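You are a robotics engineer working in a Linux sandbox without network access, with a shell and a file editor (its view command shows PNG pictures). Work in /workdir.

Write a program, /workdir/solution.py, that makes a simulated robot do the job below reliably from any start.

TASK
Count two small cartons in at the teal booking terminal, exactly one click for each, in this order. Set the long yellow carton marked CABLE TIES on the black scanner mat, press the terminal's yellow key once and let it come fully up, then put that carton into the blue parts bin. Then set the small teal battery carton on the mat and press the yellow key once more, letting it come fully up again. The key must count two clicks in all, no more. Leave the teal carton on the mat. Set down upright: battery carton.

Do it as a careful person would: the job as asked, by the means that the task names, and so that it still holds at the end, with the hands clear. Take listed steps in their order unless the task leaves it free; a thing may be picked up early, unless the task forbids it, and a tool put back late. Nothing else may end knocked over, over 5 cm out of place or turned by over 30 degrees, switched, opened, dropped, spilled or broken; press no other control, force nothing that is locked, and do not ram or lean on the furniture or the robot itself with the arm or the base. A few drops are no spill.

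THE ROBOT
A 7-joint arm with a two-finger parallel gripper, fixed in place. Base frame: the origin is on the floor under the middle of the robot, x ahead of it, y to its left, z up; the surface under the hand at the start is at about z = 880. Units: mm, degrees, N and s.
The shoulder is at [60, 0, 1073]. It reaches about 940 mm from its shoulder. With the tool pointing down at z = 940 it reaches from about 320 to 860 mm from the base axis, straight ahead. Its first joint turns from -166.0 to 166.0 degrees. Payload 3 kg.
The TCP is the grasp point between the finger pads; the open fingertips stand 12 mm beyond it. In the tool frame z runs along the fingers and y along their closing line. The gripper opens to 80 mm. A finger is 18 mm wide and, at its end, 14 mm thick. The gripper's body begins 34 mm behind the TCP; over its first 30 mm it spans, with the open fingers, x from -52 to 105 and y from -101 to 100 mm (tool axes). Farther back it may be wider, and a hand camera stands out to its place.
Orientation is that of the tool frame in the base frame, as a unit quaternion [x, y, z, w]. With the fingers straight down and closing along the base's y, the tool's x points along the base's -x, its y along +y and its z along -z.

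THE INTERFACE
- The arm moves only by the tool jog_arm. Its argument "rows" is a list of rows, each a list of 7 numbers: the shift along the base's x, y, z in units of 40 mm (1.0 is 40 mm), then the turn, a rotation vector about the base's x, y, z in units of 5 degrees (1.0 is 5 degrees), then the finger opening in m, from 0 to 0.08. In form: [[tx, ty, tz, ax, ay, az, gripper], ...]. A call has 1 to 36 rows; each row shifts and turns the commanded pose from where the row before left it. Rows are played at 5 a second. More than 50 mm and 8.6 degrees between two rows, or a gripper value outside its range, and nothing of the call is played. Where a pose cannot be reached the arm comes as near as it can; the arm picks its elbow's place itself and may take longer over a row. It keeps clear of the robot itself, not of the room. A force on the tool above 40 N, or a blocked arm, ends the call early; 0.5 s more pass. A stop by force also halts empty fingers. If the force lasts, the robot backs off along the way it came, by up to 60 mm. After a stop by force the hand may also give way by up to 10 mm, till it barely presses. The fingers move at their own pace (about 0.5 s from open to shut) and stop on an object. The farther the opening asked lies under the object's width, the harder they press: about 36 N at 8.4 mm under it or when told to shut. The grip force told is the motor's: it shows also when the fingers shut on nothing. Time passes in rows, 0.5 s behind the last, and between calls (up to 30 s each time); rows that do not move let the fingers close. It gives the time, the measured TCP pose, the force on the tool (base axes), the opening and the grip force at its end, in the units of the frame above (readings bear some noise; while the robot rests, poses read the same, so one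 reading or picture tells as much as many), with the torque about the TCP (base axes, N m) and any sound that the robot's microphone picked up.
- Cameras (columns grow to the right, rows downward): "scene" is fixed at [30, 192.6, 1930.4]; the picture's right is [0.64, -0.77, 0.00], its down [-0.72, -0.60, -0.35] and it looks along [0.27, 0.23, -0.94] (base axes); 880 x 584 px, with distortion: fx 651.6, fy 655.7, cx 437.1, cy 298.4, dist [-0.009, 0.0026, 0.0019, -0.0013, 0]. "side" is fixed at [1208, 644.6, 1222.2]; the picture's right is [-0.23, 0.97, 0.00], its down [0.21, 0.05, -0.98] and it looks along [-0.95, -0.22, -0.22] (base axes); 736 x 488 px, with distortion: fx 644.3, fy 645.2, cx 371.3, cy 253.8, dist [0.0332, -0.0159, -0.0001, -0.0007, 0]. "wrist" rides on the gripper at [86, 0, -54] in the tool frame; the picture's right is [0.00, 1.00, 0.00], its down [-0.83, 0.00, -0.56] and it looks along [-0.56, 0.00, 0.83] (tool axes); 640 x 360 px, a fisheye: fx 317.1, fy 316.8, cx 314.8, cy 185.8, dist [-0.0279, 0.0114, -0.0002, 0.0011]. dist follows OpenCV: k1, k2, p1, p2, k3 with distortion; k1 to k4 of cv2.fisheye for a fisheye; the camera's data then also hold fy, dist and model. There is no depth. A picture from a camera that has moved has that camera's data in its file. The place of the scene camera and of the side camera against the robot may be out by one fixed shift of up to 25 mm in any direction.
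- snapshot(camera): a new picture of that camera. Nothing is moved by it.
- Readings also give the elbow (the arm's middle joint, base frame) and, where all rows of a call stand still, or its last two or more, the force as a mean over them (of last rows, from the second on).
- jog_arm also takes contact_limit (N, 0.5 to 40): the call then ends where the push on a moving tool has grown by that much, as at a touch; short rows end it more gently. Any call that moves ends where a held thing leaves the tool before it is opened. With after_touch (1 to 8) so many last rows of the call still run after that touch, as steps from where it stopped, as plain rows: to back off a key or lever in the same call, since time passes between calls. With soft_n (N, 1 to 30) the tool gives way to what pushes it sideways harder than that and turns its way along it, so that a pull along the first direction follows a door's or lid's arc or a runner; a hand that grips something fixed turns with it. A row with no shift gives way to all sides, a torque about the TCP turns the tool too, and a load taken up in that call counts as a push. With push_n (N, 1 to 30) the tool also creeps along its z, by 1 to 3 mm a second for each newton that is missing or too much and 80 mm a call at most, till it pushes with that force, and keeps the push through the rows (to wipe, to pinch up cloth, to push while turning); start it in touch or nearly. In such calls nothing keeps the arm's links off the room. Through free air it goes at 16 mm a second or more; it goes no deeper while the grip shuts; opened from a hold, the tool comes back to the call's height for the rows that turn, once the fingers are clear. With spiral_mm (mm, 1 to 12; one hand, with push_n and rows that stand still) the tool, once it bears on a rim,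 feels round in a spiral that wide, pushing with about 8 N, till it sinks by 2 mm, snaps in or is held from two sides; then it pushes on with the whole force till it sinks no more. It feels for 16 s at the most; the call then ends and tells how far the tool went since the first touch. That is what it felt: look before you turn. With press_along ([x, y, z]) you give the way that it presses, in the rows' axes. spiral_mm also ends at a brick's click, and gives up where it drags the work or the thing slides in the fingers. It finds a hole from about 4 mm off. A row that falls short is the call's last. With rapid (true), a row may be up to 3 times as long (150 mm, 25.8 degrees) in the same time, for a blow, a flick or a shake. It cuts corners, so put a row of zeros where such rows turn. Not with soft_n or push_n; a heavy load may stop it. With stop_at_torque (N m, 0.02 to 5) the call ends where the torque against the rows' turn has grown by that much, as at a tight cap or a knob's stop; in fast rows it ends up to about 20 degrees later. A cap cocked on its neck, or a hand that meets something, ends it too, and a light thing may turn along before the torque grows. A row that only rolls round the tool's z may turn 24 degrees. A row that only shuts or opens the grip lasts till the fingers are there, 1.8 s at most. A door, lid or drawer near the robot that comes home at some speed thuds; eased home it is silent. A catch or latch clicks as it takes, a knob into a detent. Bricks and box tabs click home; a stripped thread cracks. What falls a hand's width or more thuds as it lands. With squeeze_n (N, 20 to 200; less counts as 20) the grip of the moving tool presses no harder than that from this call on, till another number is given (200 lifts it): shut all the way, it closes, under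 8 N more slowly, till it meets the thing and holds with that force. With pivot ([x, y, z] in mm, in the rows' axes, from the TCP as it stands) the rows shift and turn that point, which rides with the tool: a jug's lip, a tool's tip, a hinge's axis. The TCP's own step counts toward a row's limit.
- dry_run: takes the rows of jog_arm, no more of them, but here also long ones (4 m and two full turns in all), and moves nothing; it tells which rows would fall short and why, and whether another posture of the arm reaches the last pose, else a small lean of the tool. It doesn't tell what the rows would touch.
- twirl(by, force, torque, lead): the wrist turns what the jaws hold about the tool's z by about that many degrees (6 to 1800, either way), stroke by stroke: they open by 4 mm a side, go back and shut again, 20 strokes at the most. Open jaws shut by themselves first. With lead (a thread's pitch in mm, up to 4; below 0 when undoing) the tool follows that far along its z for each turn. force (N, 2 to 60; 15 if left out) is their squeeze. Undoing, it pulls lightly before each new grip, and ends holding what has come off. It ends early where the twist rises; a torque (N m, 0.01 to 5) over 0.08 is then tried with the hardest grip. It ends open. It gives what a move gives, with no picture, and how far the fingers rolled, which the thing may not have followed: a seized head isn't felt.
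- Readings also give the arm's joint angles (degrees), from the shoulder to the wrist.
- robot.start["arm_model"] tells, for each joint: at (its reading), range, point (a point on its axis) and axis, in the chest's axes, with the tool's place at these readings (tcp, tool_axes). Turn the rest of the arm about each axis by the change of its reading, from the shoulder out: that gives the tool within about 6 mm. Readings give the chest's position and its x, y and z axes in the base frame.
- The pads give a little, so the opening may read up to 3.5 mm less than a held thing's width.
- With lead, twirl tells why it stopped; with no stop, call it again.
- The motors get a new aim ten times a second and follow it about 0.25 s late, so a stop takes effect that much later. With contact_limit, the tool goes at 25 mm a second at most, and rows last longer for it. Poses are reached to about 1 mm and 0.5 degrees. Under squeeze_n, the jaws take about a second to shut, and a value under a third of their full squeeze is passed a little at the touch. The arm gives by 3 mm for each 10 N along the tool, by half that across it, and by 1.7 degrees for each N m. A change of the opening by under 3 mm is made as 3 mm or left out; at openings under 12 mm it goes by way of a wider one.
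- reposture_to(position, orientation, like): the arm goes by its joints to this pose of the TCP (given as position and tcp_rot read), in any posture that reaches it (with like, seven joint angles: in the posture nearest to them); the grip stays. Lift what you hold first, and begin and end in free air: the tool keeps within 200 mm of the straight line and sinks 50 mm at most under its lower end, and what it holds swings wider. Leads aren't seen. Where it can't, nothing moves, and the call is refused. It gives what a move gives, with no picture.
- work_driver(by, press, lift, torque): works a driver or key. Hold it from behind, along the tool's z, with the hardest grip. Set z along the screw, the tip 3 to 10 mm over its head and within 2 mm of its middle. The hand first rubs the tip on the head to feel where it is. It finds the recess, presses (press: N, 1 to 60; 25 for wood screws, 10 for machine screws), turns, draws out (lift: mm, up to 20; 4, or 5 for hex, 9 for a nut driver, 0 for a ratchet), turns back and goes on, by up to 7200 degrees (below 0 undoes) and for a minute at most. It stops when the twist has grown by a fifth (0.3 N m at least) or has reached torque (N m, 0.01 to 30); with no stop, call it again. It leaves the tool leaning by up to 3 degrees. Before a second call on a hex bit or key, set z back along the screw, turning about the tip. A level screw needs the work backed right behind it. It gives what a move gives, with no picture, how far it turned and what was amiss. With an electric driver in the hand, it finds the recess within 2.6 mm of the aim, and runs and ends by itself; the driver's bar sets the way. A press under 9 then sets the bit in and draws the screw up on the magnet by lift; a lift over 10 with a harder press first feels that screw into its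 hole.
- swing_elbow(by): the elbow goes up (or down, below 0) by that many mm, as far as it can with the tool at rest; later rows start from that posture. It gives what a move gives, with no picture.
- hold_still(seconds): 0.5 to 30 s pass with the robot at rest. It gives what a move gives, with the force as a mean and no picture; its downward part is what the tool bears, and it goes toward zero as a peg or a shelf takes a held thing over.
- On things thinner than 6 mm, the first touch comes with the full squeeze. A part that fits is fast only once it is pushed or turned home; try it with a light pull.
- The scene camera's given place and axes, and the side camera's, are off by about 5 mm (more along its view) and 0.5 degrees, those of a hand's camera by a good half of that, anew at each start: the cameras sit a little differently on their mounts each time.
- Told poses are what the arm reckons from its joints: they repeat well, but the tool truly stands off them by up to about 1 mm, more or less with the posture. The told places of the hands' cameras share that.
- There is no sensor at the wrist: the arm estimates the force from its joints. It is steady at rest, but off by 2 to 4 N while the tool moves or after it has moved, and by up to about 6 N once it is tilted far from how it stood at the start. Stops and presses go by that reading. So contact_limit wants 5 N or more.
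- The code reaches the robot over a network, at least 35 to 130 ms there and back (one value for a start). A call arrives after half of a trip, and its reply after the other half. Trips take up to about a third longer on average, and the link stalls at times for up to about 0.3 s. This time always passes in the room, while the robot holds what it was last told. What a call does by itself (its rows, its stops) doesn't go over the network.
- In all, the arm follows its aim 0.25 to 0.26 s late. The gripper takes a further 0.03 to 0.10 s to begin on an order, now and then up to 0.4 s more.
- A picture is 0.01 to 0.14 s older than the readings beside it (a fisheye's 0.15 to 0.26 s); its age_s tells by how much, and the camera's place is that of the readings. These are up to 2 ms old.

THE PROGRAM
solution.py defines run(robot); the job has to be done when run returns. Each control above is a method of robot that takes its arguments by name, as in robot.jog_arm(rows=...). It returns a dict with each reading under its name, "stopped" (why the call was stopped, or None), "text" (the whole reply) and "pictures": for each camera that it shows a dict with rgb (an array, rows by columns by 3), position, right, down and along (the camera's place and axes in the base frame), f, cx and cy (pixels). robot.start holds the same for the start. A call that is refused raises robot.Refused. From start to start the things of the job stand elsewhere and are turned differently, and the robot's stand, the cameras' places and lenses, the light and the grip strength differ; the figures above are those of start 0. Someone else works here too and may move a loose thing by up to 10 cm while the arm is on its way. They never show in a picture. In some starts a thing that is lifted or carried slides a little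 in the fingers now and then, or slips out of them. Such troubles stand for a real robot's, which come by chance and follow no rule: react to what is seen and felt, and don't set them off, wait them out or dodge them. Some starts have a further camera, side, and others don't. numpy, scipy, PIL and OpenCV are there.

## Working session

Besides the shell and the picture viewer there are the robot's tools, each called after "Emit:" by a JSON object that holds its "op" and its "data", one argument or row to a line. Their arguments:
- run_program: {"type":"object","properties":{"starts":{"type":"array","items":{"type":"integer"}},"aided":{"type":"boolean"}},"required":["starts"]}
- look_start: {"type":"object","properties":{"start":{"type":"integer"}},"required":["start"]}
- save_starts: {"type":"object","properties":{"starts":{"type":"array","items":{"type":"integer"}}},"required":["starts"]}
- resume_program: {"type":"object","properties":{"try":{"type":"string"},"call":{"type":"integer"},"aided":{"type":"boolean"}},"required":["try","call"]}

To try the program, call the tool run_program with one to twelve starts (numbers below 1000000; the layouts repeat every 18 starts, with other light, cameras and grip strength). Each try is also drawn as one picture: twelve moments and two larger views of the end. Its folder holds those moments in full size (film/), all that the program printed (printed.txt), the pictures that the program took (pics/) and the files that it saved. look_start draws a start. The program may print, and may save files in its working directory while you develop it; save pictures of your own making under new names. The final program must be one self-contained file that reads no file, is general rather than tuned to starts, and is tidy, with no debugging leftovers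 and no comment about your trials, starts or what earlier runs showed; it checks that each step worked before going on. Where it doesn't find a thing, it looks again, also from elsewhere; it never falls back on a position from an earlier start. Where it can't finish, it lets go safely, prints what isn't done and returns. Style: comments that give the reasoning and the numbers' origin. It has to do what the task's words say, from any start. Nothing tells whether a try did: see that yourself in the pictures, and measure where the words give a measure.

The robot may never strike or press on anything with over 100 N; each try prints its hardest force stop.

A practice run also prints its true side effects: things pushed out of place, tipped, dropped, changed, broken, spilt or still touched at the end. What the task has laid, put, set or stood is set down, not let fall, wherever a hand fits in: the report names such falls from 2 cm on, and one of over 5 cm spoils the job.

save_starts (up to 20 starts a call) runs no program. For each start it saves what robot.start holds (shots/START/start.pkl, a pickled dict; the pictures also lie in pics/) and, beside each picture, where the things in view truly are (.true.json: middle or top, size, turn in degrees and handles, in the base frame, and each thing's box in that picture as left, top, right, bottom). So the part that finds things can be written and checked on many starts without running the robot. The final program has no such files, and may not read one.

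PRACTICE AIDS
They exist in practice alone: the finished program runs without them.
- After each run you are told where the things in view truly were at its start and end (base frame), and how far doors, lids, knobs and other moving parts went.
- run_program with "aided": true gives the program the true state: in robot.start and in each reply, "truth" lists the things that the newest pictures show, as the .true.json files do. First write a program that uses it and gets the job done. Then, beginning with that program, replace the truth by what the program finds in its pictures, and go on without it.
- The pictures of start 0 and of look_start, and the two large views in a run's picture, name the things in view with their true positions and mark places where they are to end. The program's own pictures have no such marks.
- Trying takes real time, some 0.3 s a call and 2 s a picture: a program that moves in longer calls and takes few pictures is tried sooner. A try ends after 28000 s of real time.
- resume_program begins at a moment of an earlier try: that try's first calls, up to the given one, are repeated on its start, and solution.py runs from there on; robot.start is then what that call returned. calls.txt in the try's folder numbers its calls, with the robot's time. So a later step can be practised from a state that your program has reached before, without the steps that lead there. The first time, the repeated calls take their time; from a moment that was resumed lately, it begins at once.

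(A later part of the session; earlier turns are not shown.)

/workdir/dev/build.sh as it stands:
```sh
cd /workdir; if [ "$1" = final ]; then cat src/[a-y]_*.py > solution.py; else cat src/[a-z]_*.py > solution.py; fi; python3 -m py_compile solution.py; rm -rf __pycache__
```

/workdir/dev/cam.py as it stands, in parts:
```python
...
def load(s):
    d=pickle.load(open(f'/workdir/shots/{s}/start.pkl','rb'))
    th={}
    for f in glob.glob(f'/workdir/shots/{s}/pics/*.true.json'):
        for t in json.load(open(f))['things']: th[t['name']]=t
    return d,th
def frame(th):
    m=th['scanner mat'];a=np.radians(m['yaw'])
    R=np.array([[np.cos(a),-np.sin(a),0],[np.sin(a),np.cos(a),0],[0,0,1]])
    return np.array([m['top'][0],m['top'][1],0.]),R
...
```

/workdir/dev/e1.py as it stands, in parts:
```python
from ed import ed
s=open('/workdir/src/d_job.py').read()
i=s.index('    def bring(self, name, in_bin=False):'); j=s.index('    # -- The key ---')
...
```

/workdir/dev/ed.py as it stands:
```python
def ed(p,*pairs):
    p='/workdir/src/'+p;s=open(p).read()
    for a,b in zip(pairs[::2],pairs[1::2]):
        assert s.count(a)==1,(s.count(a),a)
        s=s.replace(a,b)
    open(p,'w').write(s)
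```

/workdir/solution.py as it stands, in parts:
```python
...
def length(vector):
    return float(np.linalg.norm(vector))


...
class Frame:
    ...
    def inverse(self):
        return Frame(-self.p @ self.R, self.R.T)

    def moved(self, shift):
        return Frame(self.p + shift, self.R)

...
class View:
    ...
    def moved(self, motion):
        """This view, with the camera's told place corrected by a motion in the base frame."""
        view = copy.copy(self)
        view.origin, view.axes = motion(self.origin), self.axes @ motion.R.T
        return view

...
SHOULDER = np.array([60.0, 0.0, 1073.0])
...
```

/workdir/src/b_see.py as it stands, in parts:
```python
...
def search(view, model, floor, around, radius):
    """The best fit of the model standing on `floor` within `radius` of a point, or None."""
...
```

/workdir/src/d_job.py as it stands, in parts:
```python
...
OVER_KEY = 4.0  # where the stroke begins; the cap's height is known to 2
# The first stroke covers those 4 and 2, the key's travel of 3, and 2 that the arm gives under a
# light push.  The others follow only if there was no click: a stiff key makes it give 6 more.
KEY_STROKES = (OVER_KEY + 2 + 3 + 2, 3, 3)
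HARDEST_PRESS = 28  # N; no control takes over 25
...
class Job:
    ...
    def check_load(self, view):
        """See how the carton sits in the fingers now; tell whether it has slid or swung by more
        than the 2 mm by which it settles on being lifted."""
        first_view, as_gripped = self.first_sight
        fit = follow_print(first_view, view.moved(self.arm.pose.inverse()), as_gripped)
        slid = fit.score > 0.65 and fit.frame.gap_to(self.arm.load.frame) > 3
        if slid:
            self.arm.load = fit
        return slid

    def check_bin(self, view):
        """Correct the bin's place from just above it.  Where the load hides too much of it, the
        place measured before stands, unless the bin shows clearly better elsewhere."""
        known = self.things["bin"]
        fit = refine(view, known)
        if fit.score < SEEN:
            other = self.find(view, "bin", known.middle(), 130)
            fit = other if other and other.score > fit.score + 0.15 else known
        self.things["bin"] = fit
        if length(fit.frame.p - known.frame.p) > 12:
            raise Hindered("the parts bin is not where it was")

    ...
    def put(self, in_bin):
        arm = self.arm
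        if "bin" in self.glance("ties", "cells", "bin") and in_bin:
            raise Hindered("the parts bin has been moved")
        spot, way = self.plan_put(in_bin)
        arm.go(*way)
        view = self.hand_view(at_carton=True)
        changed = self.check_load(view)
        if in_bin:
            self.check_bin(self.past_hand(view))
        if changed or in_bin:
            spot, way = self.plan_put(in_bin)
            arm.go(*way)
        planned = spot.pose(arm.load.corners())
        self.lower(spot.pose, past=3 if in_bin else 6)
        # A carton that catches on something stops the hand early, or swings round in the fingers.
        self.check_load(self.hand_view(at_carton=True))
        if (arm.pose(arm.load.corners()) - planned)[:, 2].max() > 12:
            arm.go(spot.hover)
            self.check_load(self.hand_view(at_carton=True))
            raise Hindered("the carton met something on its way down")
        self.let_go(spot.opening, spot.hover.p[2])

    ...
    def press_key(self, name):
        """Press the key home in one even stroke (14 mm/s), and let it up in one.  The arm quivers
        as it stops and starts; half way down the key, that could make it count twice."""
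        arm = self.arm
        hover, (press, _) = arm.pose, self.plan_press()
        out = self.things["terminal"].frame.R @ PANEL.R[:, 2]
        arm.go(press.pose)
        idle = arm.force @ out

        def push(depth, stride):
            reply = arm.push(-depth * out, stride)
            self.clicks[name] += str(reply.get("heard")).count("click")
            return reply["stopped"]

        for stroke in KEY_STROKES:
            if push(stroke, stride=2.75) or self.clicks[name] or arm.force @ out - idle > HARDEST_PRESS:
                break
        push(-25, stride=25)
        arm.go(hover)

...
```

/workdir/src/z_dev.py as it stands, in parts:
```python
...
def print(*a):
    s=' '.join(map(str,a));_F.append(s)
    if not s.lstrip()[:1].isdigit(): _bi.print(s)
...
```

Emit:
{"op": "run_program", "data": {
  "starts": [269,258,268,255,262,265,252,253]
}}

```text
start 269: the program ran to its end; ended at 160 s after 137 calls; force stops 0; side effects: none; picture: runs/034_start269/film.png
truly, at the start (base frame, mm): cable tie box middle [151.0, 638.0, 900.0], turned -168.0 degrees; scanner mat top [420.0, 678.0, 884.0], turned 0.0 degrees; booking terminal scan key middle [190.0, 760.0, 938.0], slid to -0.0 (shut 0.0, open 3.0); parts bin middle [700.0, 640.0, 920.0], turned 180.0 degrees; battery box middle [220.0, 531.0, 907.0], turned -118.0 degrees; tagged direct box middle [0.0, 478.0, 905.0], turned 0.0 degrees; booking terminal mode dial middle [90.0, 762.0, 947.0], turned to 0.0 degrees (shut 0.0, open 100.0); booking terminal power switch middle [0.0, 767.0, 955.0], turned to 50.0 degrees (shut 0.0, open 50.0); tagged network switch middle [-230.0, 498.0, 895.0], turned 5.0 degrees
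truly, at the end (base frame, mm): cable tie box middle [702.0, 629.0, 933.0], turned -97.0 degrees; scanner mat top [420.0, 678.0, 884.0], turned 0.0 degrees; booking terminal scan key middle [190.0, 760.0, 938.0], slid to -0.0 (shut 0.0, open 3.0); parts bin middle [700.0, 640.0, 920.0], turned 180.0 degrees; battery box middle [419.0, 627.0, 911.0], turned -120.0 degrees; tagged direct box middle [0.0, 478.0, 905.0], turned 0.0 degrees
truly, parts that move: booking terminal scan key slides from 0 (shut) to 3 (open) mm: -0 at the start, -0 to 3 on the way, -0 at the end; booking terminal mode dial turns from 0 (shut) to 100 (open) degrees: 0 at the start, 0 to 0 on the way, 0 at the end; booking terminal power switch turns from 0 (shut) to 50 (open) degrees: 50 at the start, 50 to 50 on the way, 50 at the end
The fingers have lost the battery carton.
The fingers have lost the battery carton.
Counted in with one click: the CABLE TIES carton.
Counted in with one click: the battery carton.

start 258: the program ran to its end; ended at 140 s after 107 calls; force stops 0; side effects: none; picture: runs/034_start258/film.png
truly, at the start (base frame, mm): cable tie box middle [190.0, 417.0, 900.0], turned -168.0 degrees; scanner mat top [420.0, 678.0, 884.0], turned 0.0 degrees; booking terminal scan key middle [190.0, 760.0, 938.0], slid to -0.0 (shut 0.0, open 3.0); parts bin middle [700.0, 640.0, 920.0], turned 180.0 degrees; battery box middle [342.0, 486.0, 907.0], turned -111.0 degrees; booking terminal mode dial middle [90.0, 762.0, 947.0], turned to 0.0 degrees (shut 0.0, open 100.0); tagged direct box middle [0.0, 478.0, 905.0], turned 0.0 degrees; booking terminal power switch middle [0.0, 767.0, 955.0], turned to 50.0 degrees (shut 0.0, open 50.0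)
truly, at the end (base frame, mm): cable tie box middle [701.0, 628.0, 933.0], turned -96.0 degrees; scanner mat top [420.0, 678.0, 884.0], turned 0.0 degrees; booking terminal scan key middle [190.0, 760.0, 938.0], slid to -0.0 (shut 0.0, open 3.0); parts bin middle [698.0, 640.0, 920.0], turned 179.0 degrees; battery box middle [420.0, 628.0, 911.0], turned -120.0 degrees; tagged direct box middle [0.0, 478.0, 905.0], turned 0.0 degrees
truly, parts that move: booking terminal scan key slides from 0 (shut) to 3 (open) mm: -0 at the start, -0 to 3 on the way, -0 at the end; booking terminal mode dial turns from 0 (shut) to 100 (open) degrees: 0 at the start, 0 to 0 on the way, 0 at the end; booking terminal power switch turns from 0 (shut) to 50 (open) degrees: 50 at the start, 50 to 50 on the way, 50 at the end
Counted in with one click: the CABLE TIES carton.
Counted in with one click: the battery carton.

start 268: the program ran to its end; ended at 144 s after 106 calls; force stops 0; side effects: none; picture: runs/034_start268/film.png
truly, at the start (base frame, mm): cable tie box middle [164.0, 656.0, 900.0], turned -54.0 degrees; scanner mat top [370.0, 678.0, 884.0], turned 0.0 degrees; booking terminal scan key middle [140.0, 760.0, 938.0], slid to -0.0 (shut 0.0, open 3.0); parts bin middle [650.0, 640.0, 920.0], turned 180.0 degrees; battery box middle [460.0, 504.0, 907.0], turned -12.0 degrees
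truly, at the end (base frame, mm): cable tie box middle [651.0, 629.0, 933.0], turned -97.0 degrees; scanner mat top [370.0, 678.0, 884.0], turned 0.0 degrees; booking terminal scan key middle [140.0, 760.0, 938.0], slid to -0.0 (shut 0.0, open 3.0); parts bin middle [650.0, 640.0, 920.0], turned 180.0 degrees; battery box middle [370.0, 628.0, 911.0], turned 61.0 degrees; tagged direct box middle [-50.0, 478.0, 905.0], turned 0.0 degrees
truly, parts that move: booking terminal scan key slides from 0 (shut) to 3 (open) mm: -0 at the start, -0 to 3 on the way, -0 at the end; booking terminal mode dial turns from 0 (shut) to 100 (open) degrees: 0 at the start, 0 to 0 on the way, 0 at the end; booking terminal power switch turns from 0 (shut) to 50 (open) degrees: 50 at the start, 50 to 50 on the way, 50 at the end
Counted in with one click: the CABLE TIES carton.
Counted in with one click: the battery carton.

start 255: the program ran to its end; ended at 135 s after 105 calls; force stops 0; side effects: none; picture: runs/034_start255/film.png
truly, at the start (base frame, mm): cable tie box middle [417.0, 134.0, 900.0], turned 135.0 degrees; scanner mat top [741.0, 147.0, 884.0], turned -45.0 degrees; booking terminal scan key middle [636.0, 368.0, 938.0], slid to -0.0 (shut 0.0, open 3.0); parts bin middle [912.0, -78.0, 920.0], turned 135.0 degrees; battery box middle [537.0, 0.0, 907.0], turned 135.0 degrees; marker pen middle [720.0, -171.0, 889.0], turned 25.0 degrees
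truly, at the end (base frame, mm): cable tie box middle [912.0, -77.0, 933.0], turned -135.0 degrees; scanner mat top [741.0, 147.0, 884.0], turned -45.0 degrees; booking terminal scan key middle [636.0, 368.0, 938.0], slid to -0.0 (shut 0.0, open 3.0); parts bin middle [912.0, -78.0, 920.0], turned 135.0 degrees; battery box middle [706.0, 113.0, 911.0], turned -165.0 degrees; tagged direct box middle [303.0, 303.0, 905.0], turned -45.0 degrees; booking terminal mode dial middle [567.0, 440.0, 947.0], turned to 0.0 degrees (shut 0.0, open 100.0); booking terminal power switch middle [507.0, 507.0, 955.0], turned to 50.0 degrees (shut 0.0, open 50.0)
truly, parts that move: booking terminal scan key slides from 0 (shut) to 3 (open) mm: -0 at the start, -0 to 3 on the way, -0 at the end; booking terminal mode dial turns from 0 (shut) to 100 (open) degrees: 0 at the start, 0 to 0 on the way, 0 at the end; booking terminal power switch turns from 0 (shut) to 50 (open) degrees: 50 at the start, 50 to 50 on the way, 50 at the end
Counted in with one click: the CABLE TIES carton.
Counted in with one click: the battery carton.

start 262: the program ran to its end; ended at 133 s after 104 calls; force stops 0; side effects: none; picture: runs/034_start262/film.png
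truly, at the start (base frame, mm): cable tie box middle [73.0, 466.0, 900.0], turned -58.0 degrees; scanner mat top [370.0, 628.0, 884.0], turned 0.0 degrees; booking terminal scan key middle [140.0, 710.0, 938.0], slid to -0.0 (shut 0.0, open 3.0); parts bin middle [650.0, 590.0, 920.0], turned 180.0 degrees; battery box middle [214.0, 329.0, 907.0], turned 19.0 degrees; tagged direct box middle [-50.0, 428.0, 905.0], turned 0.0 degrees; booking terminal power switch middle [-50.0, 717.0, 955.0], turned to 50.0 degrees (shut 0.0, open 50.0); booking terminal mode dial middle [40.0, 712.0, 947.0], turned to 0.0 degrees (shut 0.0, open 100.0)
truly, at the end (base frame, mm): cable tie box middle [648.0, 586.0, 933.0], turned -90.0 degrees; scanner mat top [370.0, 628.0, 884.0], turned 0.0 degrees; booking terminal scan key middle [140.0, 710.0, 938.0], slid to -0.0 (shut 0.0, open 3.0); parts bin middle [649.0, 590.0, 920.0], turned 180.0 degrees; battery box middle [369.0, 578.0, 911.0], turned 60.0 degrees; tagged direct box middle [-50.0, 428.0, 905.0], turned 0.0 degrees; booking terminal mode dial middle [40.0, 712.0, 947.0], turned to 0.0 degrees (shut 0.0, open 100.0)
truly, parts that move: booking terminal scan key slides from 0 (shut) to 3 (open) mm: -0 at the start, -0 to 2.5 on the way, -0 at the end; booking terminal power switch turns from 0 (shut) to 50 (open) degrees: 50 at the start, 50 to 50 on the way, 50 at the end; booking terminal mode dial turns from 0 (shut) to 100 (open) degrees: 0 at the start, 0 to 0 on the way, 0 at the end
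Counted in with one click: the CABLE TIES carton.
Counted in with one click: the battery carton.

start 265: the program ran to its end; ended at 134 s after 106 calls; force stops 0; side effects: none; picture: runs/034_start265/film.png
truly, at the start (base frame, mm): cable tie box middle [587.0, -116.0, 900.0], turned 35.0 degrees; scanner mat top [678.0, -320.0, 884.0], turned -90.0 degrees; booking terminal scan key middle [760.0, -90.0, 938.0], slid to -0.0 (shut 0.0, open 3.0); parts bin middle [640.0, -600.0, 920.0], turned 90.0 degrees; battery box middle [402.0, -300.0, 907.0], turned 129.0 degrees; tagged direct box middle [478.0, 100.0, 905.0], turned -90.0 degrees; tagged network switch middle [498.0, 330.0, 895.0], turned -85.0 degrees; booking terminal power switch middle [767.0, 100.0, 955.0], turned to 50.0 degrees (shut 0.0, open 50.0); booking terminal mode dial middle [762.0, 10.0, 947.0], turned to 0.0 degrees (shut 0.0, open 100.0)
truly, at the end (base frame, mm): cable tie box middle [639.0, -600.0, 933.0], turned 0.0 degrees; scanner mat top [678.0, -320.0, 884.0], turned -90.0 degrees; booking terminal scan key middle [760.0, -90.0, 938.0], slid to -0.0 (shut 0.0, open 3.0); parts bin middle [640.0, -600.0, 920.0], turned 90.0 degrees; battery box middle [615.0, -320.0, 911.0], turned 150.0 degrees; tagged direct box middle [478.0, 100.0, 905.0], turned -90.0 degrees; booking terminal mode dial middle [762.0, 10.0, 947.0], turned to 0.0 degrees (shut 0.0, open 100.0)
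truly, parts that move: booking terminal scan key slides from 0 (shut) to 3 (open) mm: -0 at the start, -0 to 3 on the way, -0 at the end; booking terminal power switch turns from 0 (shut) to 50 (open) degrees: 50 at the start, 50 to 50 on the way, 50 at the end; booking terminal mode dial turns from 0 (shut) to 100 (open) degrees: 0 at the start, 0 to 0 on the way, 0 at the end
Counted in with one click: the CABLE TIES carton.
Counted in with one click: the battery carton.

start 252: the program ran to its end; ended at 143 s after 105 calls; force stops 0; side effects: none; picture: runs/034_start252/film.png
truly, at the start (base frame, mm): cable tie box middle [135.0, 452.0, 900.0], turned 47.0 degrees; scanner mat top [420.0, 578.0, 884.0], turned 0.0 degrees; booking terminal scan key middle [190.0, 660.0, 938.0], slid to -0.0 (shut 0.0, open 3.0); parts bin middle [700.0, 540.0, 920.0], turned 180.0 degrees; battery box middle [372.0, 278.0, 907.0], turned -177.0 degrees; tagged direct box middle [0.0, 378.0, 905.0], turned 0.0 degrees; booking terminal mode dial middle [90.0, 662.0, 947.0], turned to 0.0 degrees (shut 0.0, open 100.0); booking terminal power switch middle [0.0, 667.0, 955.0], turned to 50.0 degrees (shut 0.0, open 50.0)
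truly, at the end (base frame, mm): cable tie box middle [698.0, 534.0, 933.0], turned 89.0 degrees; scanner mat top [420.0, 578.0, 884.0], turned 0.0 degrees; booking terminal scan key middle [190.0, 660.0, 938.0], slid to -0.0 (shut 0.0, open 3.0); parts bin middle [699.0, 540.0, 920.0], turned 180.0 degrees; battery box middle [420.0, 529.0, 911.0], turned -120.0 degrees; tagged direct box middle [0.0, 378.0, 905.0], turned 0.0 degrees; booking terminal mode dial middle [90.0, 662.0, 947.0], turned to 0.0 degrees (shut 0.0, open 100.0); booking terminal power switch middle [0.0, 667.0, 955.0], turned to 50.0 degrees (shut 0.0, open 50.0)
truly, parts that move: booking terminal scan key slides from 0 (shut) to 3 (open) mm: -0 at the start, -0 to 3 on the way, -0 at the end; booking terminal mode dial turns from 0 (shut) to 100 (open) degrees: 0 at the start, 0 to 0 on the way, 0 at the end; booking terminal power switch turns from 0 (shut) to 50 (open) degrees: 50 at the start, 50 to 50 on the way, 50 at the end
Counted in with one click: the CABLE TIES carton.
Counted in with one click: the battery carton.

start 253: the program ran to its end; ended at 135 s after 105 calls; force stops 0; side effects: none; picture: runs/034_start253/film.png
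truly, at the start (base frame, mm): cable tie box middle [89.0, 429.0, 900.0], turned -84.0 degrees; scanner mat top [320.0, 578.0, 884.0], turned 0.0 degrees; booking terminal scan key middle [90.0, 660.0, 938.0], slid to -0.0 (shut 0.0, open 3.0); parts bin middle [600.0, 540.0, 920.0], turned 180.0 degrees; battery box middle [443.0, 358.0, 907.0], turned -69.0 degrees; marker pen middle [530.0, 338.0, 889.0], turned 70.0 degrees
truly, at the end (base frame, mm): cable tie box middle [597.0, 538.0, 933.0], turned -90.0 degrees; scanner mat top [320.0, 578.0, 884.0], turned 0.0 degrees; booking terminal scan key middle [90.0, 660.0, 938.0], slid to -0.0 (shut 0.0, open 3.0); parts bin middle [600.0, 540.0, 920.0], turned 180.0 degrees; battery box middle [319.0, 527.0, 911.0], turned -120.0 degrees; tagged direct box middle [-100.0, 378.0, 905.0], turned 0.0 degrees; booking terminal mode dial middle [-10.0, 662.0, 947.0], turned to 0.0 degrees (shut 0.0, open 100.0); booking terminal power switch middle [-100.0, 667.0, 955.0], turned to 50.0 degrees (shut 0.0, open 50.0)
truly, parts that move: booking terminal scan key slides from 0 (shut) to 3 (open) mm: -0 at the start, -0 to 3 on the way, -0 at the end; booking terminal mode dial turns from 0 (shut) to 100 (open) degrees: 0 at the start, 0 to 0 on the way, 0 at the end; booking terminal power switch turns from 0 (shut) to 50 (open) degrees: 50 at the start, 50 to 50 on the way, 50 at the end
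Counted in with one click: the CABLE TIES carton.
Counted in with one click: the battery carton.
```

```bash
cd /workdir; for d in runs/034_* runs/031_*; do echo "== $d"; grep -h "click" $d/dev.txt | grep jog | sed 's/ w[0-9].*\]//' | cut -c1-120; done; grep -h -B3 "check_load" runs/034_start258/dev.txt runs/034_start269/dev.txt | grep -v choose | cut -c1-170; grep -h "check_bin" runs/034_*/dev.txt
```

```text
== runs/034_start252
  55.6 jog n4  -> [180.0, 657.8, 954.8] err2.4 F[-2.6, -3.8, 2.1] click 
 137.2 jog n4  -> [179.5, 657.7, 954.6] err1.9 F[-2.4, -1.3, 2.3] click 
== runs/034_start253
  53.4 jog n4  -> [78.4, 658.1, 954.3] err1.7 F[0.2, -3.1, 7.5] click 
 127.8 jog n4  -> [78.1, 656.8, 954.2] err1.6 F[-2.3, -3.5, 6.0] click 
== runs/034_start255
  52.5 jog n4  -> [626.6, 373.4, 954.3] err1.9 F[-1.7, -1.5, 4.9] click 
 127.2 jog n4  -> [626.2, 373.0, 954.4] err1.1 F[0.6, -1.3, 5.2] click 
== runs/034_start258
  59.6 jog n4  -> [178.5, 758.6, 955.1] err2.3 F[-0.1, -0.2, 4.0] click 
 132.6 jog n4  -> [178.8, 758.5, 955.4] err2.6 F[-0.8, -3.7, 2.3] click 
== runs/034_start262
  51.3 jog n4  -> [128.8, 706.2, 955.1] err1.9 F[1.4, -3.7, 3.8] click 
 126.5 jog n4  -> [127.6, 705.8, 954.7] err2.2 F[-0.9, -4.7, 2.8] click 
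== runs/034_start265
  51.7 jog n4  -> [758.7, -78.5, 954.9] err2.5 F[-1.3, 1.9, 7.2] click 
 128.0 jog n4  -> [758.1, -78.5, 955.1] err1.6 F[-1.2, 1.2, 5.6] click 
== runs/034_start268
  55.2 jog n4  -> [128.4, 760.7, 955.8] err2.7 F[-0.2, -3.2, 8.0] click 
 135.7 jog n4  -> [129.6, 760.0, 955.5] err2.3 F[0.7, -2.4, 6.3] click 
== runs/034_start269
  51.5 jog n4  -> [179.5, 758.4, 954.9] err1.5 F[-0.4, -1.9, 4.3] click 
 151.4 jog n4  -> [180.0, 757.4, 954.7] err2.0 F[1.7, -2.2, 4.7] click 
== runs/031_start235
  54.3 jog n8  -> [80.4, 658.4, 954.8] err1.9 F[1.3, -3.8, 4.1] click 
 126.0 jog n8  -> [79.9, 658.2, 955.2] err1.9 F[-1.6, -6.2, 3.6] click 
== runs/031_start245
  53.8 jog n8  -> [311.5, 833.6, 955.9] err3.1 F[-1.3, -4.1, 3.7] click, click 
 126.4 jog n8  -> [310.5, 833.5, 955.8] err3.1 F[-2.0, -1.5, 3.5] click 
== runs/031_start246
  54.9 jog n8  -> [178.9, 658.2, 954.4] err2.4 F[1.5, -3.9, 5.3] click 
 132.1 jog n8  -> [179.1, 657.3, 954.7] err2.1 F[2.6, -2.4, 3.2] click 
== runs/031_start247
  53.7 jog n8  -> [757.2, -78.1, 954.6] err1.5 F[-2.8, 1.1, 4.2] click 
 132.4 jog n8  -> [758.1, -79.3, 954.9] err1.8 F[-2.5, 1.0, 4.1] click 
== runs/031_start248
  52.6 jog n8  -> [78.7, 759.6, 955.5] err3.2 F[0.1, -6.3, 6.1] click 
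 124.0 jog n8  -> [77.9, 759.5, 955.3] err2.4 F[0.8, -4.1, 4.9] click 
== runs/031_start249
  50.2 jog n8  -> [708.4, -77.9, 954.7] err1.5 F[-1.5, 0.3, 5.9] click 
 143.2 jog n8  -> [707.4, -78.4, 954.8] err0.9 F[-1.5, 0.2, 4.6] click 
== runs/031_start250
  56.3 jog n8  -> [129.5, 759.7, 955.2] err1.9 F[-0.7, -2.9, 0.8] click 
 129.6 jog n8  -> [130.4, 759.2, 955.1] err1.4 F[0.4, -3.8, 1.6] click 
== runs/031_start251
  52.0 jog n8  -> [178.5, 758.9, 955.0] err1.8 F[0.6, -0.8, 5.0] click 
  39.2 jog n17  -> [419.8, 627.8, 939.2] err0.8 F[-0.2, -0.4, -0.8] w49.5 g19.1 q[66, 39, -8, 82, 5, 59, -33]  
  39.2   print s0.96 moved [-0.0, 0.0, 0.0] [0.0, 0.0, 0.0]
  39.2 check_load False #8 ('ties', 0) s1.00 [419.7, 627.7, 955.5] [90.0, -0.0, -0.2]
  43.5 jog n14 {'contact_limit': 7} -> [419.3, 628.6, 907.8] err6.1 F[0.3, -1.7, 0.1] w49.5 g19.7 q[66, 41, -7, 83, 5, 56, -33]  stopped in row 13: the force on the tool 
  43.5   print s0.98 moved [-0.0, 0.0, 0.0] [0.0, 0.0, 0.0]
  43.5 check_load False #9 ('ties', 0) s1.00 [419.2, 628.5, 924.1] [90.5, -0.0, -0.2]
--
  85.1 jog n13  -> [699.2, 600.2, 1004.0] err0.7 F[-1.3, -1.3, -2.5] w49.5 g17.4 q[39, 61, 1, 42, 28, 54, -56]  
  85.1   print s0.99 moved [0.0, 0.0, 0.0] [0.0, 0.0, 0.0]
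  85.1 check_load False #18 ('ties', 0) s1.00 [702.7, 630.2, 1009.4] [83.3, -0.2, -0.2]
--
  87.2 jog n2  -> [698.8, 599.5, 1004.9] err0.3 F[-1.0, 0.7, -1.6] w49.5 g17.6 q[39, 61, 1, 41, 28, 54, -56]  
  91.4 jog n13 {'contact_limit': 7} -> [698.4, 599.8, 949.1] err0.5 F[-0.8, 0.8, -1.3] w49.5 g17.8 q[39, 64, 2, 45, 29, 49, -59]  
  91.4   print s0.12 moved [5.0, 0.0, 6.1] [0.0, 6.6, -0.0]
  91.4 check_load False #19 ('ties', 0) s1.00 [701.7, 629.8, 954.5] [83.7, -0.1, 0.2]
--
 113.1 jog n8  -> [419.1, 628.2, 953.3] err0.3 F[1.4, -1.2, -4.4] w32.0 g18.9 q[63, 38, -4, 81, 3, 61, -1]  
 113.1   print s0.97 moved [-1.0, 0.0, -0.0] [0.0, 0.0, 0.0]
 113.1 check_load False #25 ('cells', 0) s1.00 [419.3, 628.4, 969.9] [60.0, -0.2, -0.0]
 117.2 jog n14 {'contact_limit': 7} -> [419.8, 628.4, 921.4] err6.0 F[0.2, 0.2, -2.4] w32.0 g19.8 q[63, 40, -3, 82, 3, 58, -1]  stopped in row 13: the force on the tool c
 117.2   print s0.98 moved [-0.0, 0.0, -0.0] [0.0, 0.0, 0.0]
 117.2 check_load False #26 ('cells', 0) s1.00 [420.0, 628.7, 938.0] [60.0, 0.0, -0.0]
--
  31.6 jog n12  -> [427.7, 642.0, 945.0] err1.1 F[-1.3, 1.2, -1.3] w49.5 g20.8 q[72, 43, -16, 75, 12, 64, -6]  
  31.6   print s0.97 moved [0.0, -0.0, -0.0] [0.0, 1.3, -0.0]
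  31.6 check_load False #8 ('ties', 0) s1.00 [420.0, 628.6, 955.0] [60.0, -0.2, -0.1]
  35.1 jog n14 {'contact_limit': 7} -> [427.4, 642.1, 918.7] err10.8 F[-0.3, 1.7, 1.4] w49.2 g20.0 q[73, 45, -18, 76, 14, 61, -7]  stopped in row 9: the force on the tool
  36.8 jog n10 {'contact_limit': 7} -> [427.3, 641.6, 918.7] err10.8 F[-0.8, 0.8, -0.2] w49.2 g19.5 q[73, 45, -18, 76, 14, 61, -7]  stopped in row 6: the force on the too
  36.8   print s0.96 moved [0.0, -0.0, 4.0] [0.0, 0.0, 0.0]
  36.8 check_load True #9 ('ties', 0) s1.00 [419.7, 628.1, 924.7] [60.4, -0.3, -0.0]
--
  76.9 jog n13  -> [701.3, 613.6, 1005.5] err0.9 F[0.2, -0.8, -2.8] w49.5 g20.8 q[24, 68, 39, 42, -8, 48, -47]  
  76.9   print s0.99 moved [-1.0, -0.0, -0.0] [0.0, 0.0, 0.0]
  76.9 check_load False #18 ('ties', 0) s1.00 [703.0, 628.5, 1009.8] [83.5, -0.1, 0.0]
--
  78.9 jog n2  -> [700.4, 615.3, 1005.3] err1.1 F[0.0, 0.0, -3.0] w49.5 g20.2 q[25, 68, 39, 41, -8, 48, -47]  
  82.7 jog n12 {'contact_limit': 7} -> [701.0, 614.6, 958.4] err0.8 F[1.1, 0.1, -2.2] w49.5 g20.6 q[24, 70, 38, 44, -8, 43, -49]  
  82.7   print s0.12 moved [-2.3, -0.0, -20.2] [-0.0, 29.3, 0.0]
  82.7 check_load False #19 ('ties', 0) s1.00 [702.7, 629.5, 962.7] [83.5, -0.1, 0.0]
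--
 134.4 jog n2  -> [418.5, 626.6, 954.6] err0.7 F[-0.1, 0.6, -4.2] w32.0 g16.6 q[43, 34, 21, 93, -16, 46, 9]  
 134.4   print s0.98 moved [-0.0, 0.0, -0.0] [-0.0, 1.3, -0.0]
 134.4 check_load False #32 ('cells', 0) s1.00 [419.2, 627.8, 969.5] [60.6, -0.0, -0.0]
 138.2 jog n14 {'contact_limit': 7} -> [419.1, 627.2, 923.3] err6.2 F[-0.1, 0.0, -1.9] w32.0 g16.5 q[44, 36, 20, 94, -17, 43, 10]  stopped in row 12: the force on the too
 138.2   print s0.97 moved [-0.0, 0.0, 1.0] [-0.0, 1.3, -0.0]
 138.2 check_load False #33 ('cells', 0) s1.00 [419.8, 628.4, 938.2] [60.1, -0.0, 0.0]
  86.2   check_bin #18 ('bin', 0) s0.53 [699.3, 539.9, 960.0] [-1.5, 0.0, 0.0] gap 1.6
  81.9   check_bin #18 ('bin', 0) s0.69 [596.3, 539.9, 960.0] [0.0, 0.0, 0.0] gap 2.6
  81.3   check_bin #18 ('bin', 0) s0.59 [910.5, -78.6, 960.0] [-44.7, 0.0, 0.0] gap 2.1
  85.1   check_bin #18 ('bin', 0) s0.72 [698.2, 639.6, 960.0] [0.6, 0.0, 0.0] gap 1.1
  80.0   check_bin #18 ('bin', 0) s0.53 [647.9, 588.3, 960.0] [-0.7, 0.0, 0.0] gap 1.3
  81.7   check_bin #18 ('bin', 0) s0.57 [639.0, -598.7, 960.0] [-90.0, 0.0, 0.0] gap 2.9
  85.7   check_bin #18 ('bin', 0) s0.43 [646.4, 639.4, 960.0] [-0.3, 0.0, 0.0] gap 4.0
  76.9   check_bin #18 ('bin', 0) s0.48 [696.2, 635.0, 960.0] [-0.6, 0.0, 0.0] gap 6.2
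```

View /workdir/runs/034_start269/film.png

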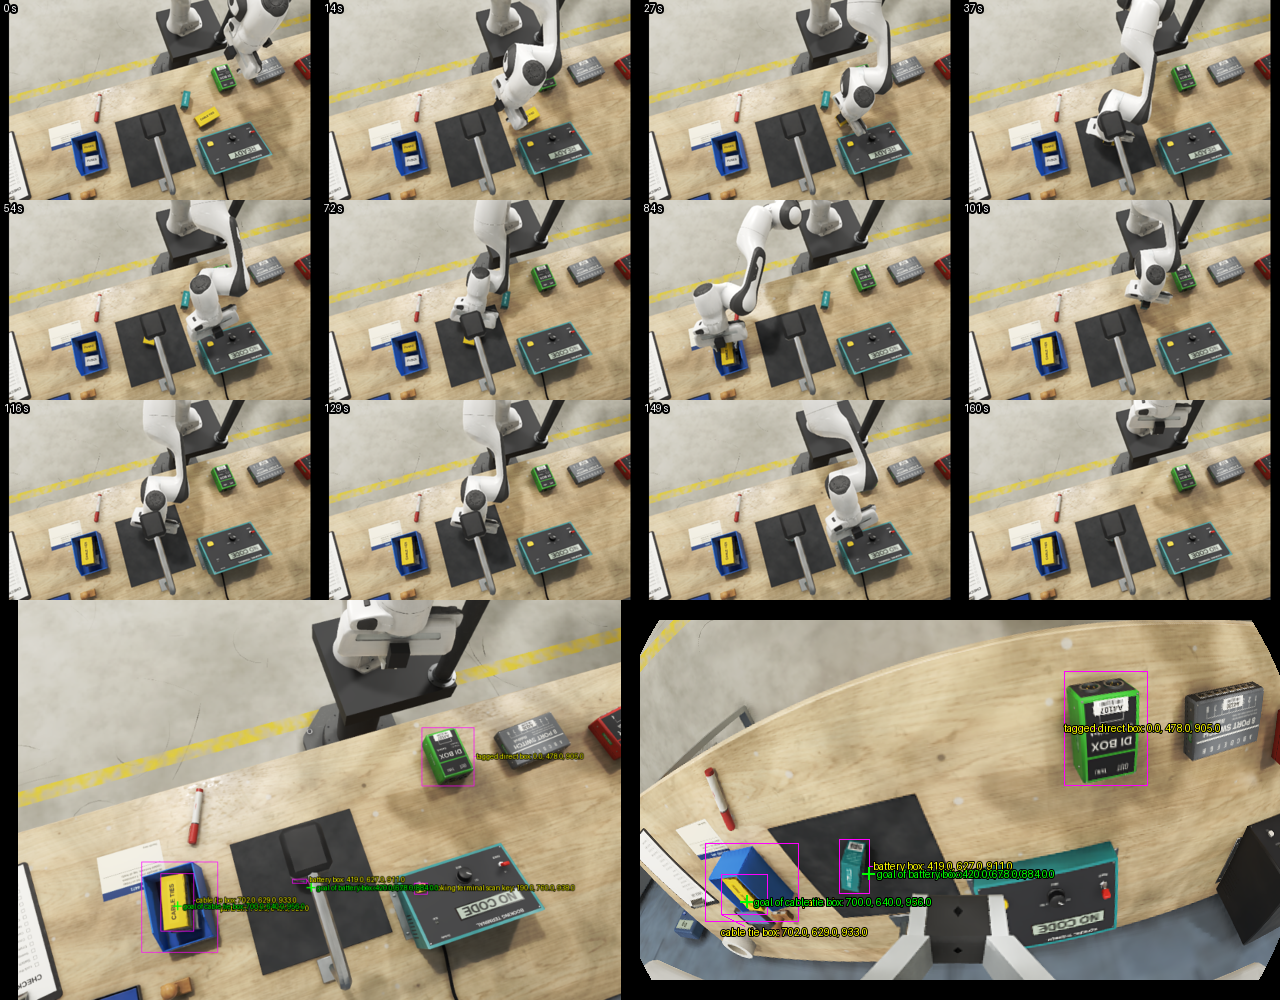

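```bash
cd /workdir; python3 - <<'E'
import glob,re,json,numpy as np
for d in sorted(glob.glob('runs/02[45]_*')+glob.glob('runs/03[14]_*')):
    s=int(d.split('start')[1]);T={}
    for f in glob.glob(f'shots/{s%18}/pics/*.true.json'):
        for t in json.load(open(f))['things']:T[t['name']]=t
    b=np.array(T['parts bin']['centre'][:2]);last=None;o=[]
    for l in open(d+'/dev.txt'):
        m=re.search(r"(find fish|check_bin) #\d+ \('bin', 0\) s([\d.]+) \[([-\d.]+), ([-\d.]+)",l)
        if m:
            e=(float(m[2]),round(float(np.linalg.norm(np.array([float(m[3]),float(m[4])])-b)),1))
            if m[1]=='check_bin':o.append((last,e))
            else:last=e
    print(d[5:],o[:2])
E
```

```text
024_start206 [((0.94, 1.4), (0.59, 1.8))]
024_start210 [((0.88, 1.1), (0.53, 1.3))]
024_start211 [((0.91, 2.7), (0.54, 2.5))]
024_start212 [((0.72, 1.0), (0.51, 0.5))]
024_start213 [((0.93, 1.4), (0.71, 1.5))]
024_start217 [((0.94, 0.6), (0.74, 2.3))]
025_start234 [((0.82, 0.4), (0.57, 1.2))]
025_start235 []
025_start236 [((0.94, 0.6), (0.45, 3.3))]
025_start237 [((0.84, 1.7), (0.53, 0.8))]
025_start238 [((0.95, 0.6), (0.58, 1.2))]
025_start239 [((0.69, 2.1), (0.66, 1.9))]
025_start240 [((0.93, 1.1), (0.59, 2.3))]
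025_start241 [((0.94, 1.1), (0.76, 2.1))]
025_start242 [((0.94, 0.9), (0.57, 4.0))]
025_start243 [((0.91, 0.7), (0.46, 1.1)), ((0.9, 1.3), (0.57, 1.5))]
025_start244 [((0.94, 0.4), (0.64, 0.5))]
025_start245 []
031_start235 [((0.92, 0.4), (0.77, 1.7))]
031_start245 [((0.95, 1.2), (0.69, 3.1))]
031_start246 [((0.9, 0.7), (0.5, 1.5))]
031_start247 [((0.89, 0.9), (0.62, 0.9))]
031_start248 [((0.82, 1.4), (0.47, 1.9))]
031_start249 [((0.95, 0.6), (0.68, 1.1))]
031_start250 [((0.93, 1.4), (0.3, 4.5))]
031_start251 [((0.82, 1.3), (0.36, 17.2))]
034_start252 [((0.94, 0.8), (0.53, 0.7))]
034_start253 [((0.93, 1.6), (0.69, 3.7))]
034_start255 [((0.82, 0.4), (0.59, 1.6))]
034_start258 [((0.85, 1.0), (0.72, 1.8))]
034_start262 [((0.92, 1.8), (0.53, 2.7))]
034_start265 [((0.94, 1.3), (0.57, 1.6))]
034_start268 [((0.94, 1.7), (0.43, 3.6))]
034_start269 [((0.82, 0.9), (0.48, 6.3))]
```

```bash
cd /workdir/dev; python3 - <<'E'
from ed import ed
ed('d_job.py',
'''        """Correct the bin's place from just above it.  Where the load hides too much of it, the
        place measured before stands, unless the bin shows clearly better elsewhere."""
''','''        """See from just above the bin that it has not been moved.  Past the load a fit is good
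        to 5 only, and a poor one tells nothing unless the bin shows clearly better elsewhere."""
''',
'''        self.things["bin"] = fit
        if length(fit.frame.p - known.frame.p) > 12:
            raise''','''        if length(fit.frame.p - known.frame.p) > 7:
            self.things["bin"] = fit
            raise''',
'''        changed = self.check_load(view)
''','''        slid = self.check_load(view)
''',
'''        if changed or in_bin:
''','''        if slid:
''',
'''and 2 that the arm gives under a
# light push.  The others follow only if there was no click: a stiff key makes it give 6 more.
KEY_STROKES = (OVER_KEY + 2 + 3 + 2, 3, 3)''','''and 3 that the arm gives under a
# push of 10.  The others follow only if there was no click: a stiff key makes it give 6 more.
KEY_STROKES = (OVER_KEY + 2 + 3 + 3, 3, 3)''',
'''one even stroke (14 mm/s)''','''one even stroke (12 mm/s)''',
'''push(stroke, stride=2.75)''','''push(stroke, stride=2.5)''',
)
E
sh build.sh; cat >> ../solution.py <<'E'
_in=Job.inspect;_n=[0]
def _insp(self,name,*a,**k):
    _in(self,name,*a,**k)
    if name=='bin' and not _n[0]:
        _n[0]=1;b=self.things['bin'];b.frame=b.frame.moved(-np.sign(b.frame.inverse()(SHOULDER)[1])*b.frame.R[:,1]*-26)
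        self.glance=lambda *a:[];self.check_bin=lambda v:None
Job.inspect=_insp
E
```

```text
(no output)
```

Emit:
{"op": "run_program", "data": {
  "starts": [251,247]
}}

```text
start 251: the program ran to its end; ended at 193 s after 143 calls; force stops 0; side effects: none; picture: runs/035_start251/film.png
truly, at the start (base frame, mm): cable tie box middle [151.0, 638.0, 900.0], turned -168.0 degrees; scanner mat top [420.0, 678.0, 884.0], turned 0.0 degrees; booking terminal scan key middle [190.0, 760.0, 938.0], slid to -0.0 (shut 0.0, open 3.0); parts bin middle [700.0, 640.0, 920.0], turned 180.0 degrees; battery box middle [220.0, 531.0, 907.0], turned -118.0 degrees
truly, at the end (base frame, mm): cable tie box middle [709.0, 631.0, 933.0], turned -98.0 degrees; scanner mat top [420.0, 678.0, 884.0], turned 0.0 degrees; booking terminal scan key middle [190.0, 760.0, 938.0], slid to -0.0 (shut 0.0, open 3.0); parts bin middle [701.0, 646.0, 920.0], turned -174.0 degrees; battery box middle [419.0, 614.0, 911.0], turned -120.0 degrees; tagged direct box middle [0.0, 478.0, 905.0], turned 0.0 degrees
truly, parts that move: booking terminal scan key slides from 0 (shut) to 3 (open) mm: -0 at the start, -0 to 3 on the way, -0 at the end; booking terminal mode dial turns from 0 (shut) to 100 (open) degrees: 0 at the start, 0 to 0 on the way, 0 at the end; booking terminal power switch turns from 0 (shut) to 50 (open) degrees: 50 at the start, 50 to 50 on the way, 50 at the end
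Hindered: the carton met something on its way down.
Hindered: no clear way onto the mat.
The fingers have lost the CABLE TIES carton.
Counted in with one click: the CABLE TIES carton.
Counted in with one click: the battery carton.

start 247: the program ran to its end; ended at 197 s after 142 calls; force stops 0; side effects: none; picture: runs/035_start247/film.png
truly, at the start (base frame, mm): cable tie box middle [587.0, -116.0, 900.0], turned 35.0 degrees; scanner mat top [678.0, -320.0, 884.0], turned -90.0 degrees; booking terminal scan key middle [760.0, -90.0, 938.0], slid to -0.0 (shut 0.0, open 3.0); parts bin middle [640.0, -600.0, 920.0], turned 90.0 degrees; battery box middle [402.0, -300.0, 907.0], turned 129.0 degrees
truly, at the end (base frame, mm): cable tie box middle [639.0, -602.0, 933.0], turned -13.0 degrees; scanner mat top [678.0, -320.0, 884.0], turned -90.0 degrees; booking terminal scan key middle [760.0, -90.0, 938.0], slid to -0.0 (shut 0.0, open 3.0); parts bin middle [638.0, -600.0, 920.0], turned 90.0 degrees; battery box middle [629.0, -320.0, 911.0], turned 151.0 degrees; tagged direct box middle [478.0, 100.0, 905.0], turned -90.0 degrees; booking terminal mode dial middle [762.0, 10.0, 947.0], turned to 0.0 degrees (shut 0.0, open 100.0)
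truly, parts that move: booking terminal scan key slides from 0 (shut) to 3 (open) mm: -0 at the start, -0 to 3 on the way, -0 at the end; booking terminal mode dial turns from 0 (shut) to 100 (open) degrees: 0 at the start, 0 to 0 on the way, 0 at the end; booking terminal power switch turns from 0 (shut) to 50 (open) degrees: 50 at the start, 50 to 50 on the way, 50 at the end
Hindered: the carton met something on its way down.
Hindered: the CABLE TIES carton is not where it was.
Counted in with one click: the CABLE TIES carton.
Counted in with one click: the battery carton.
```

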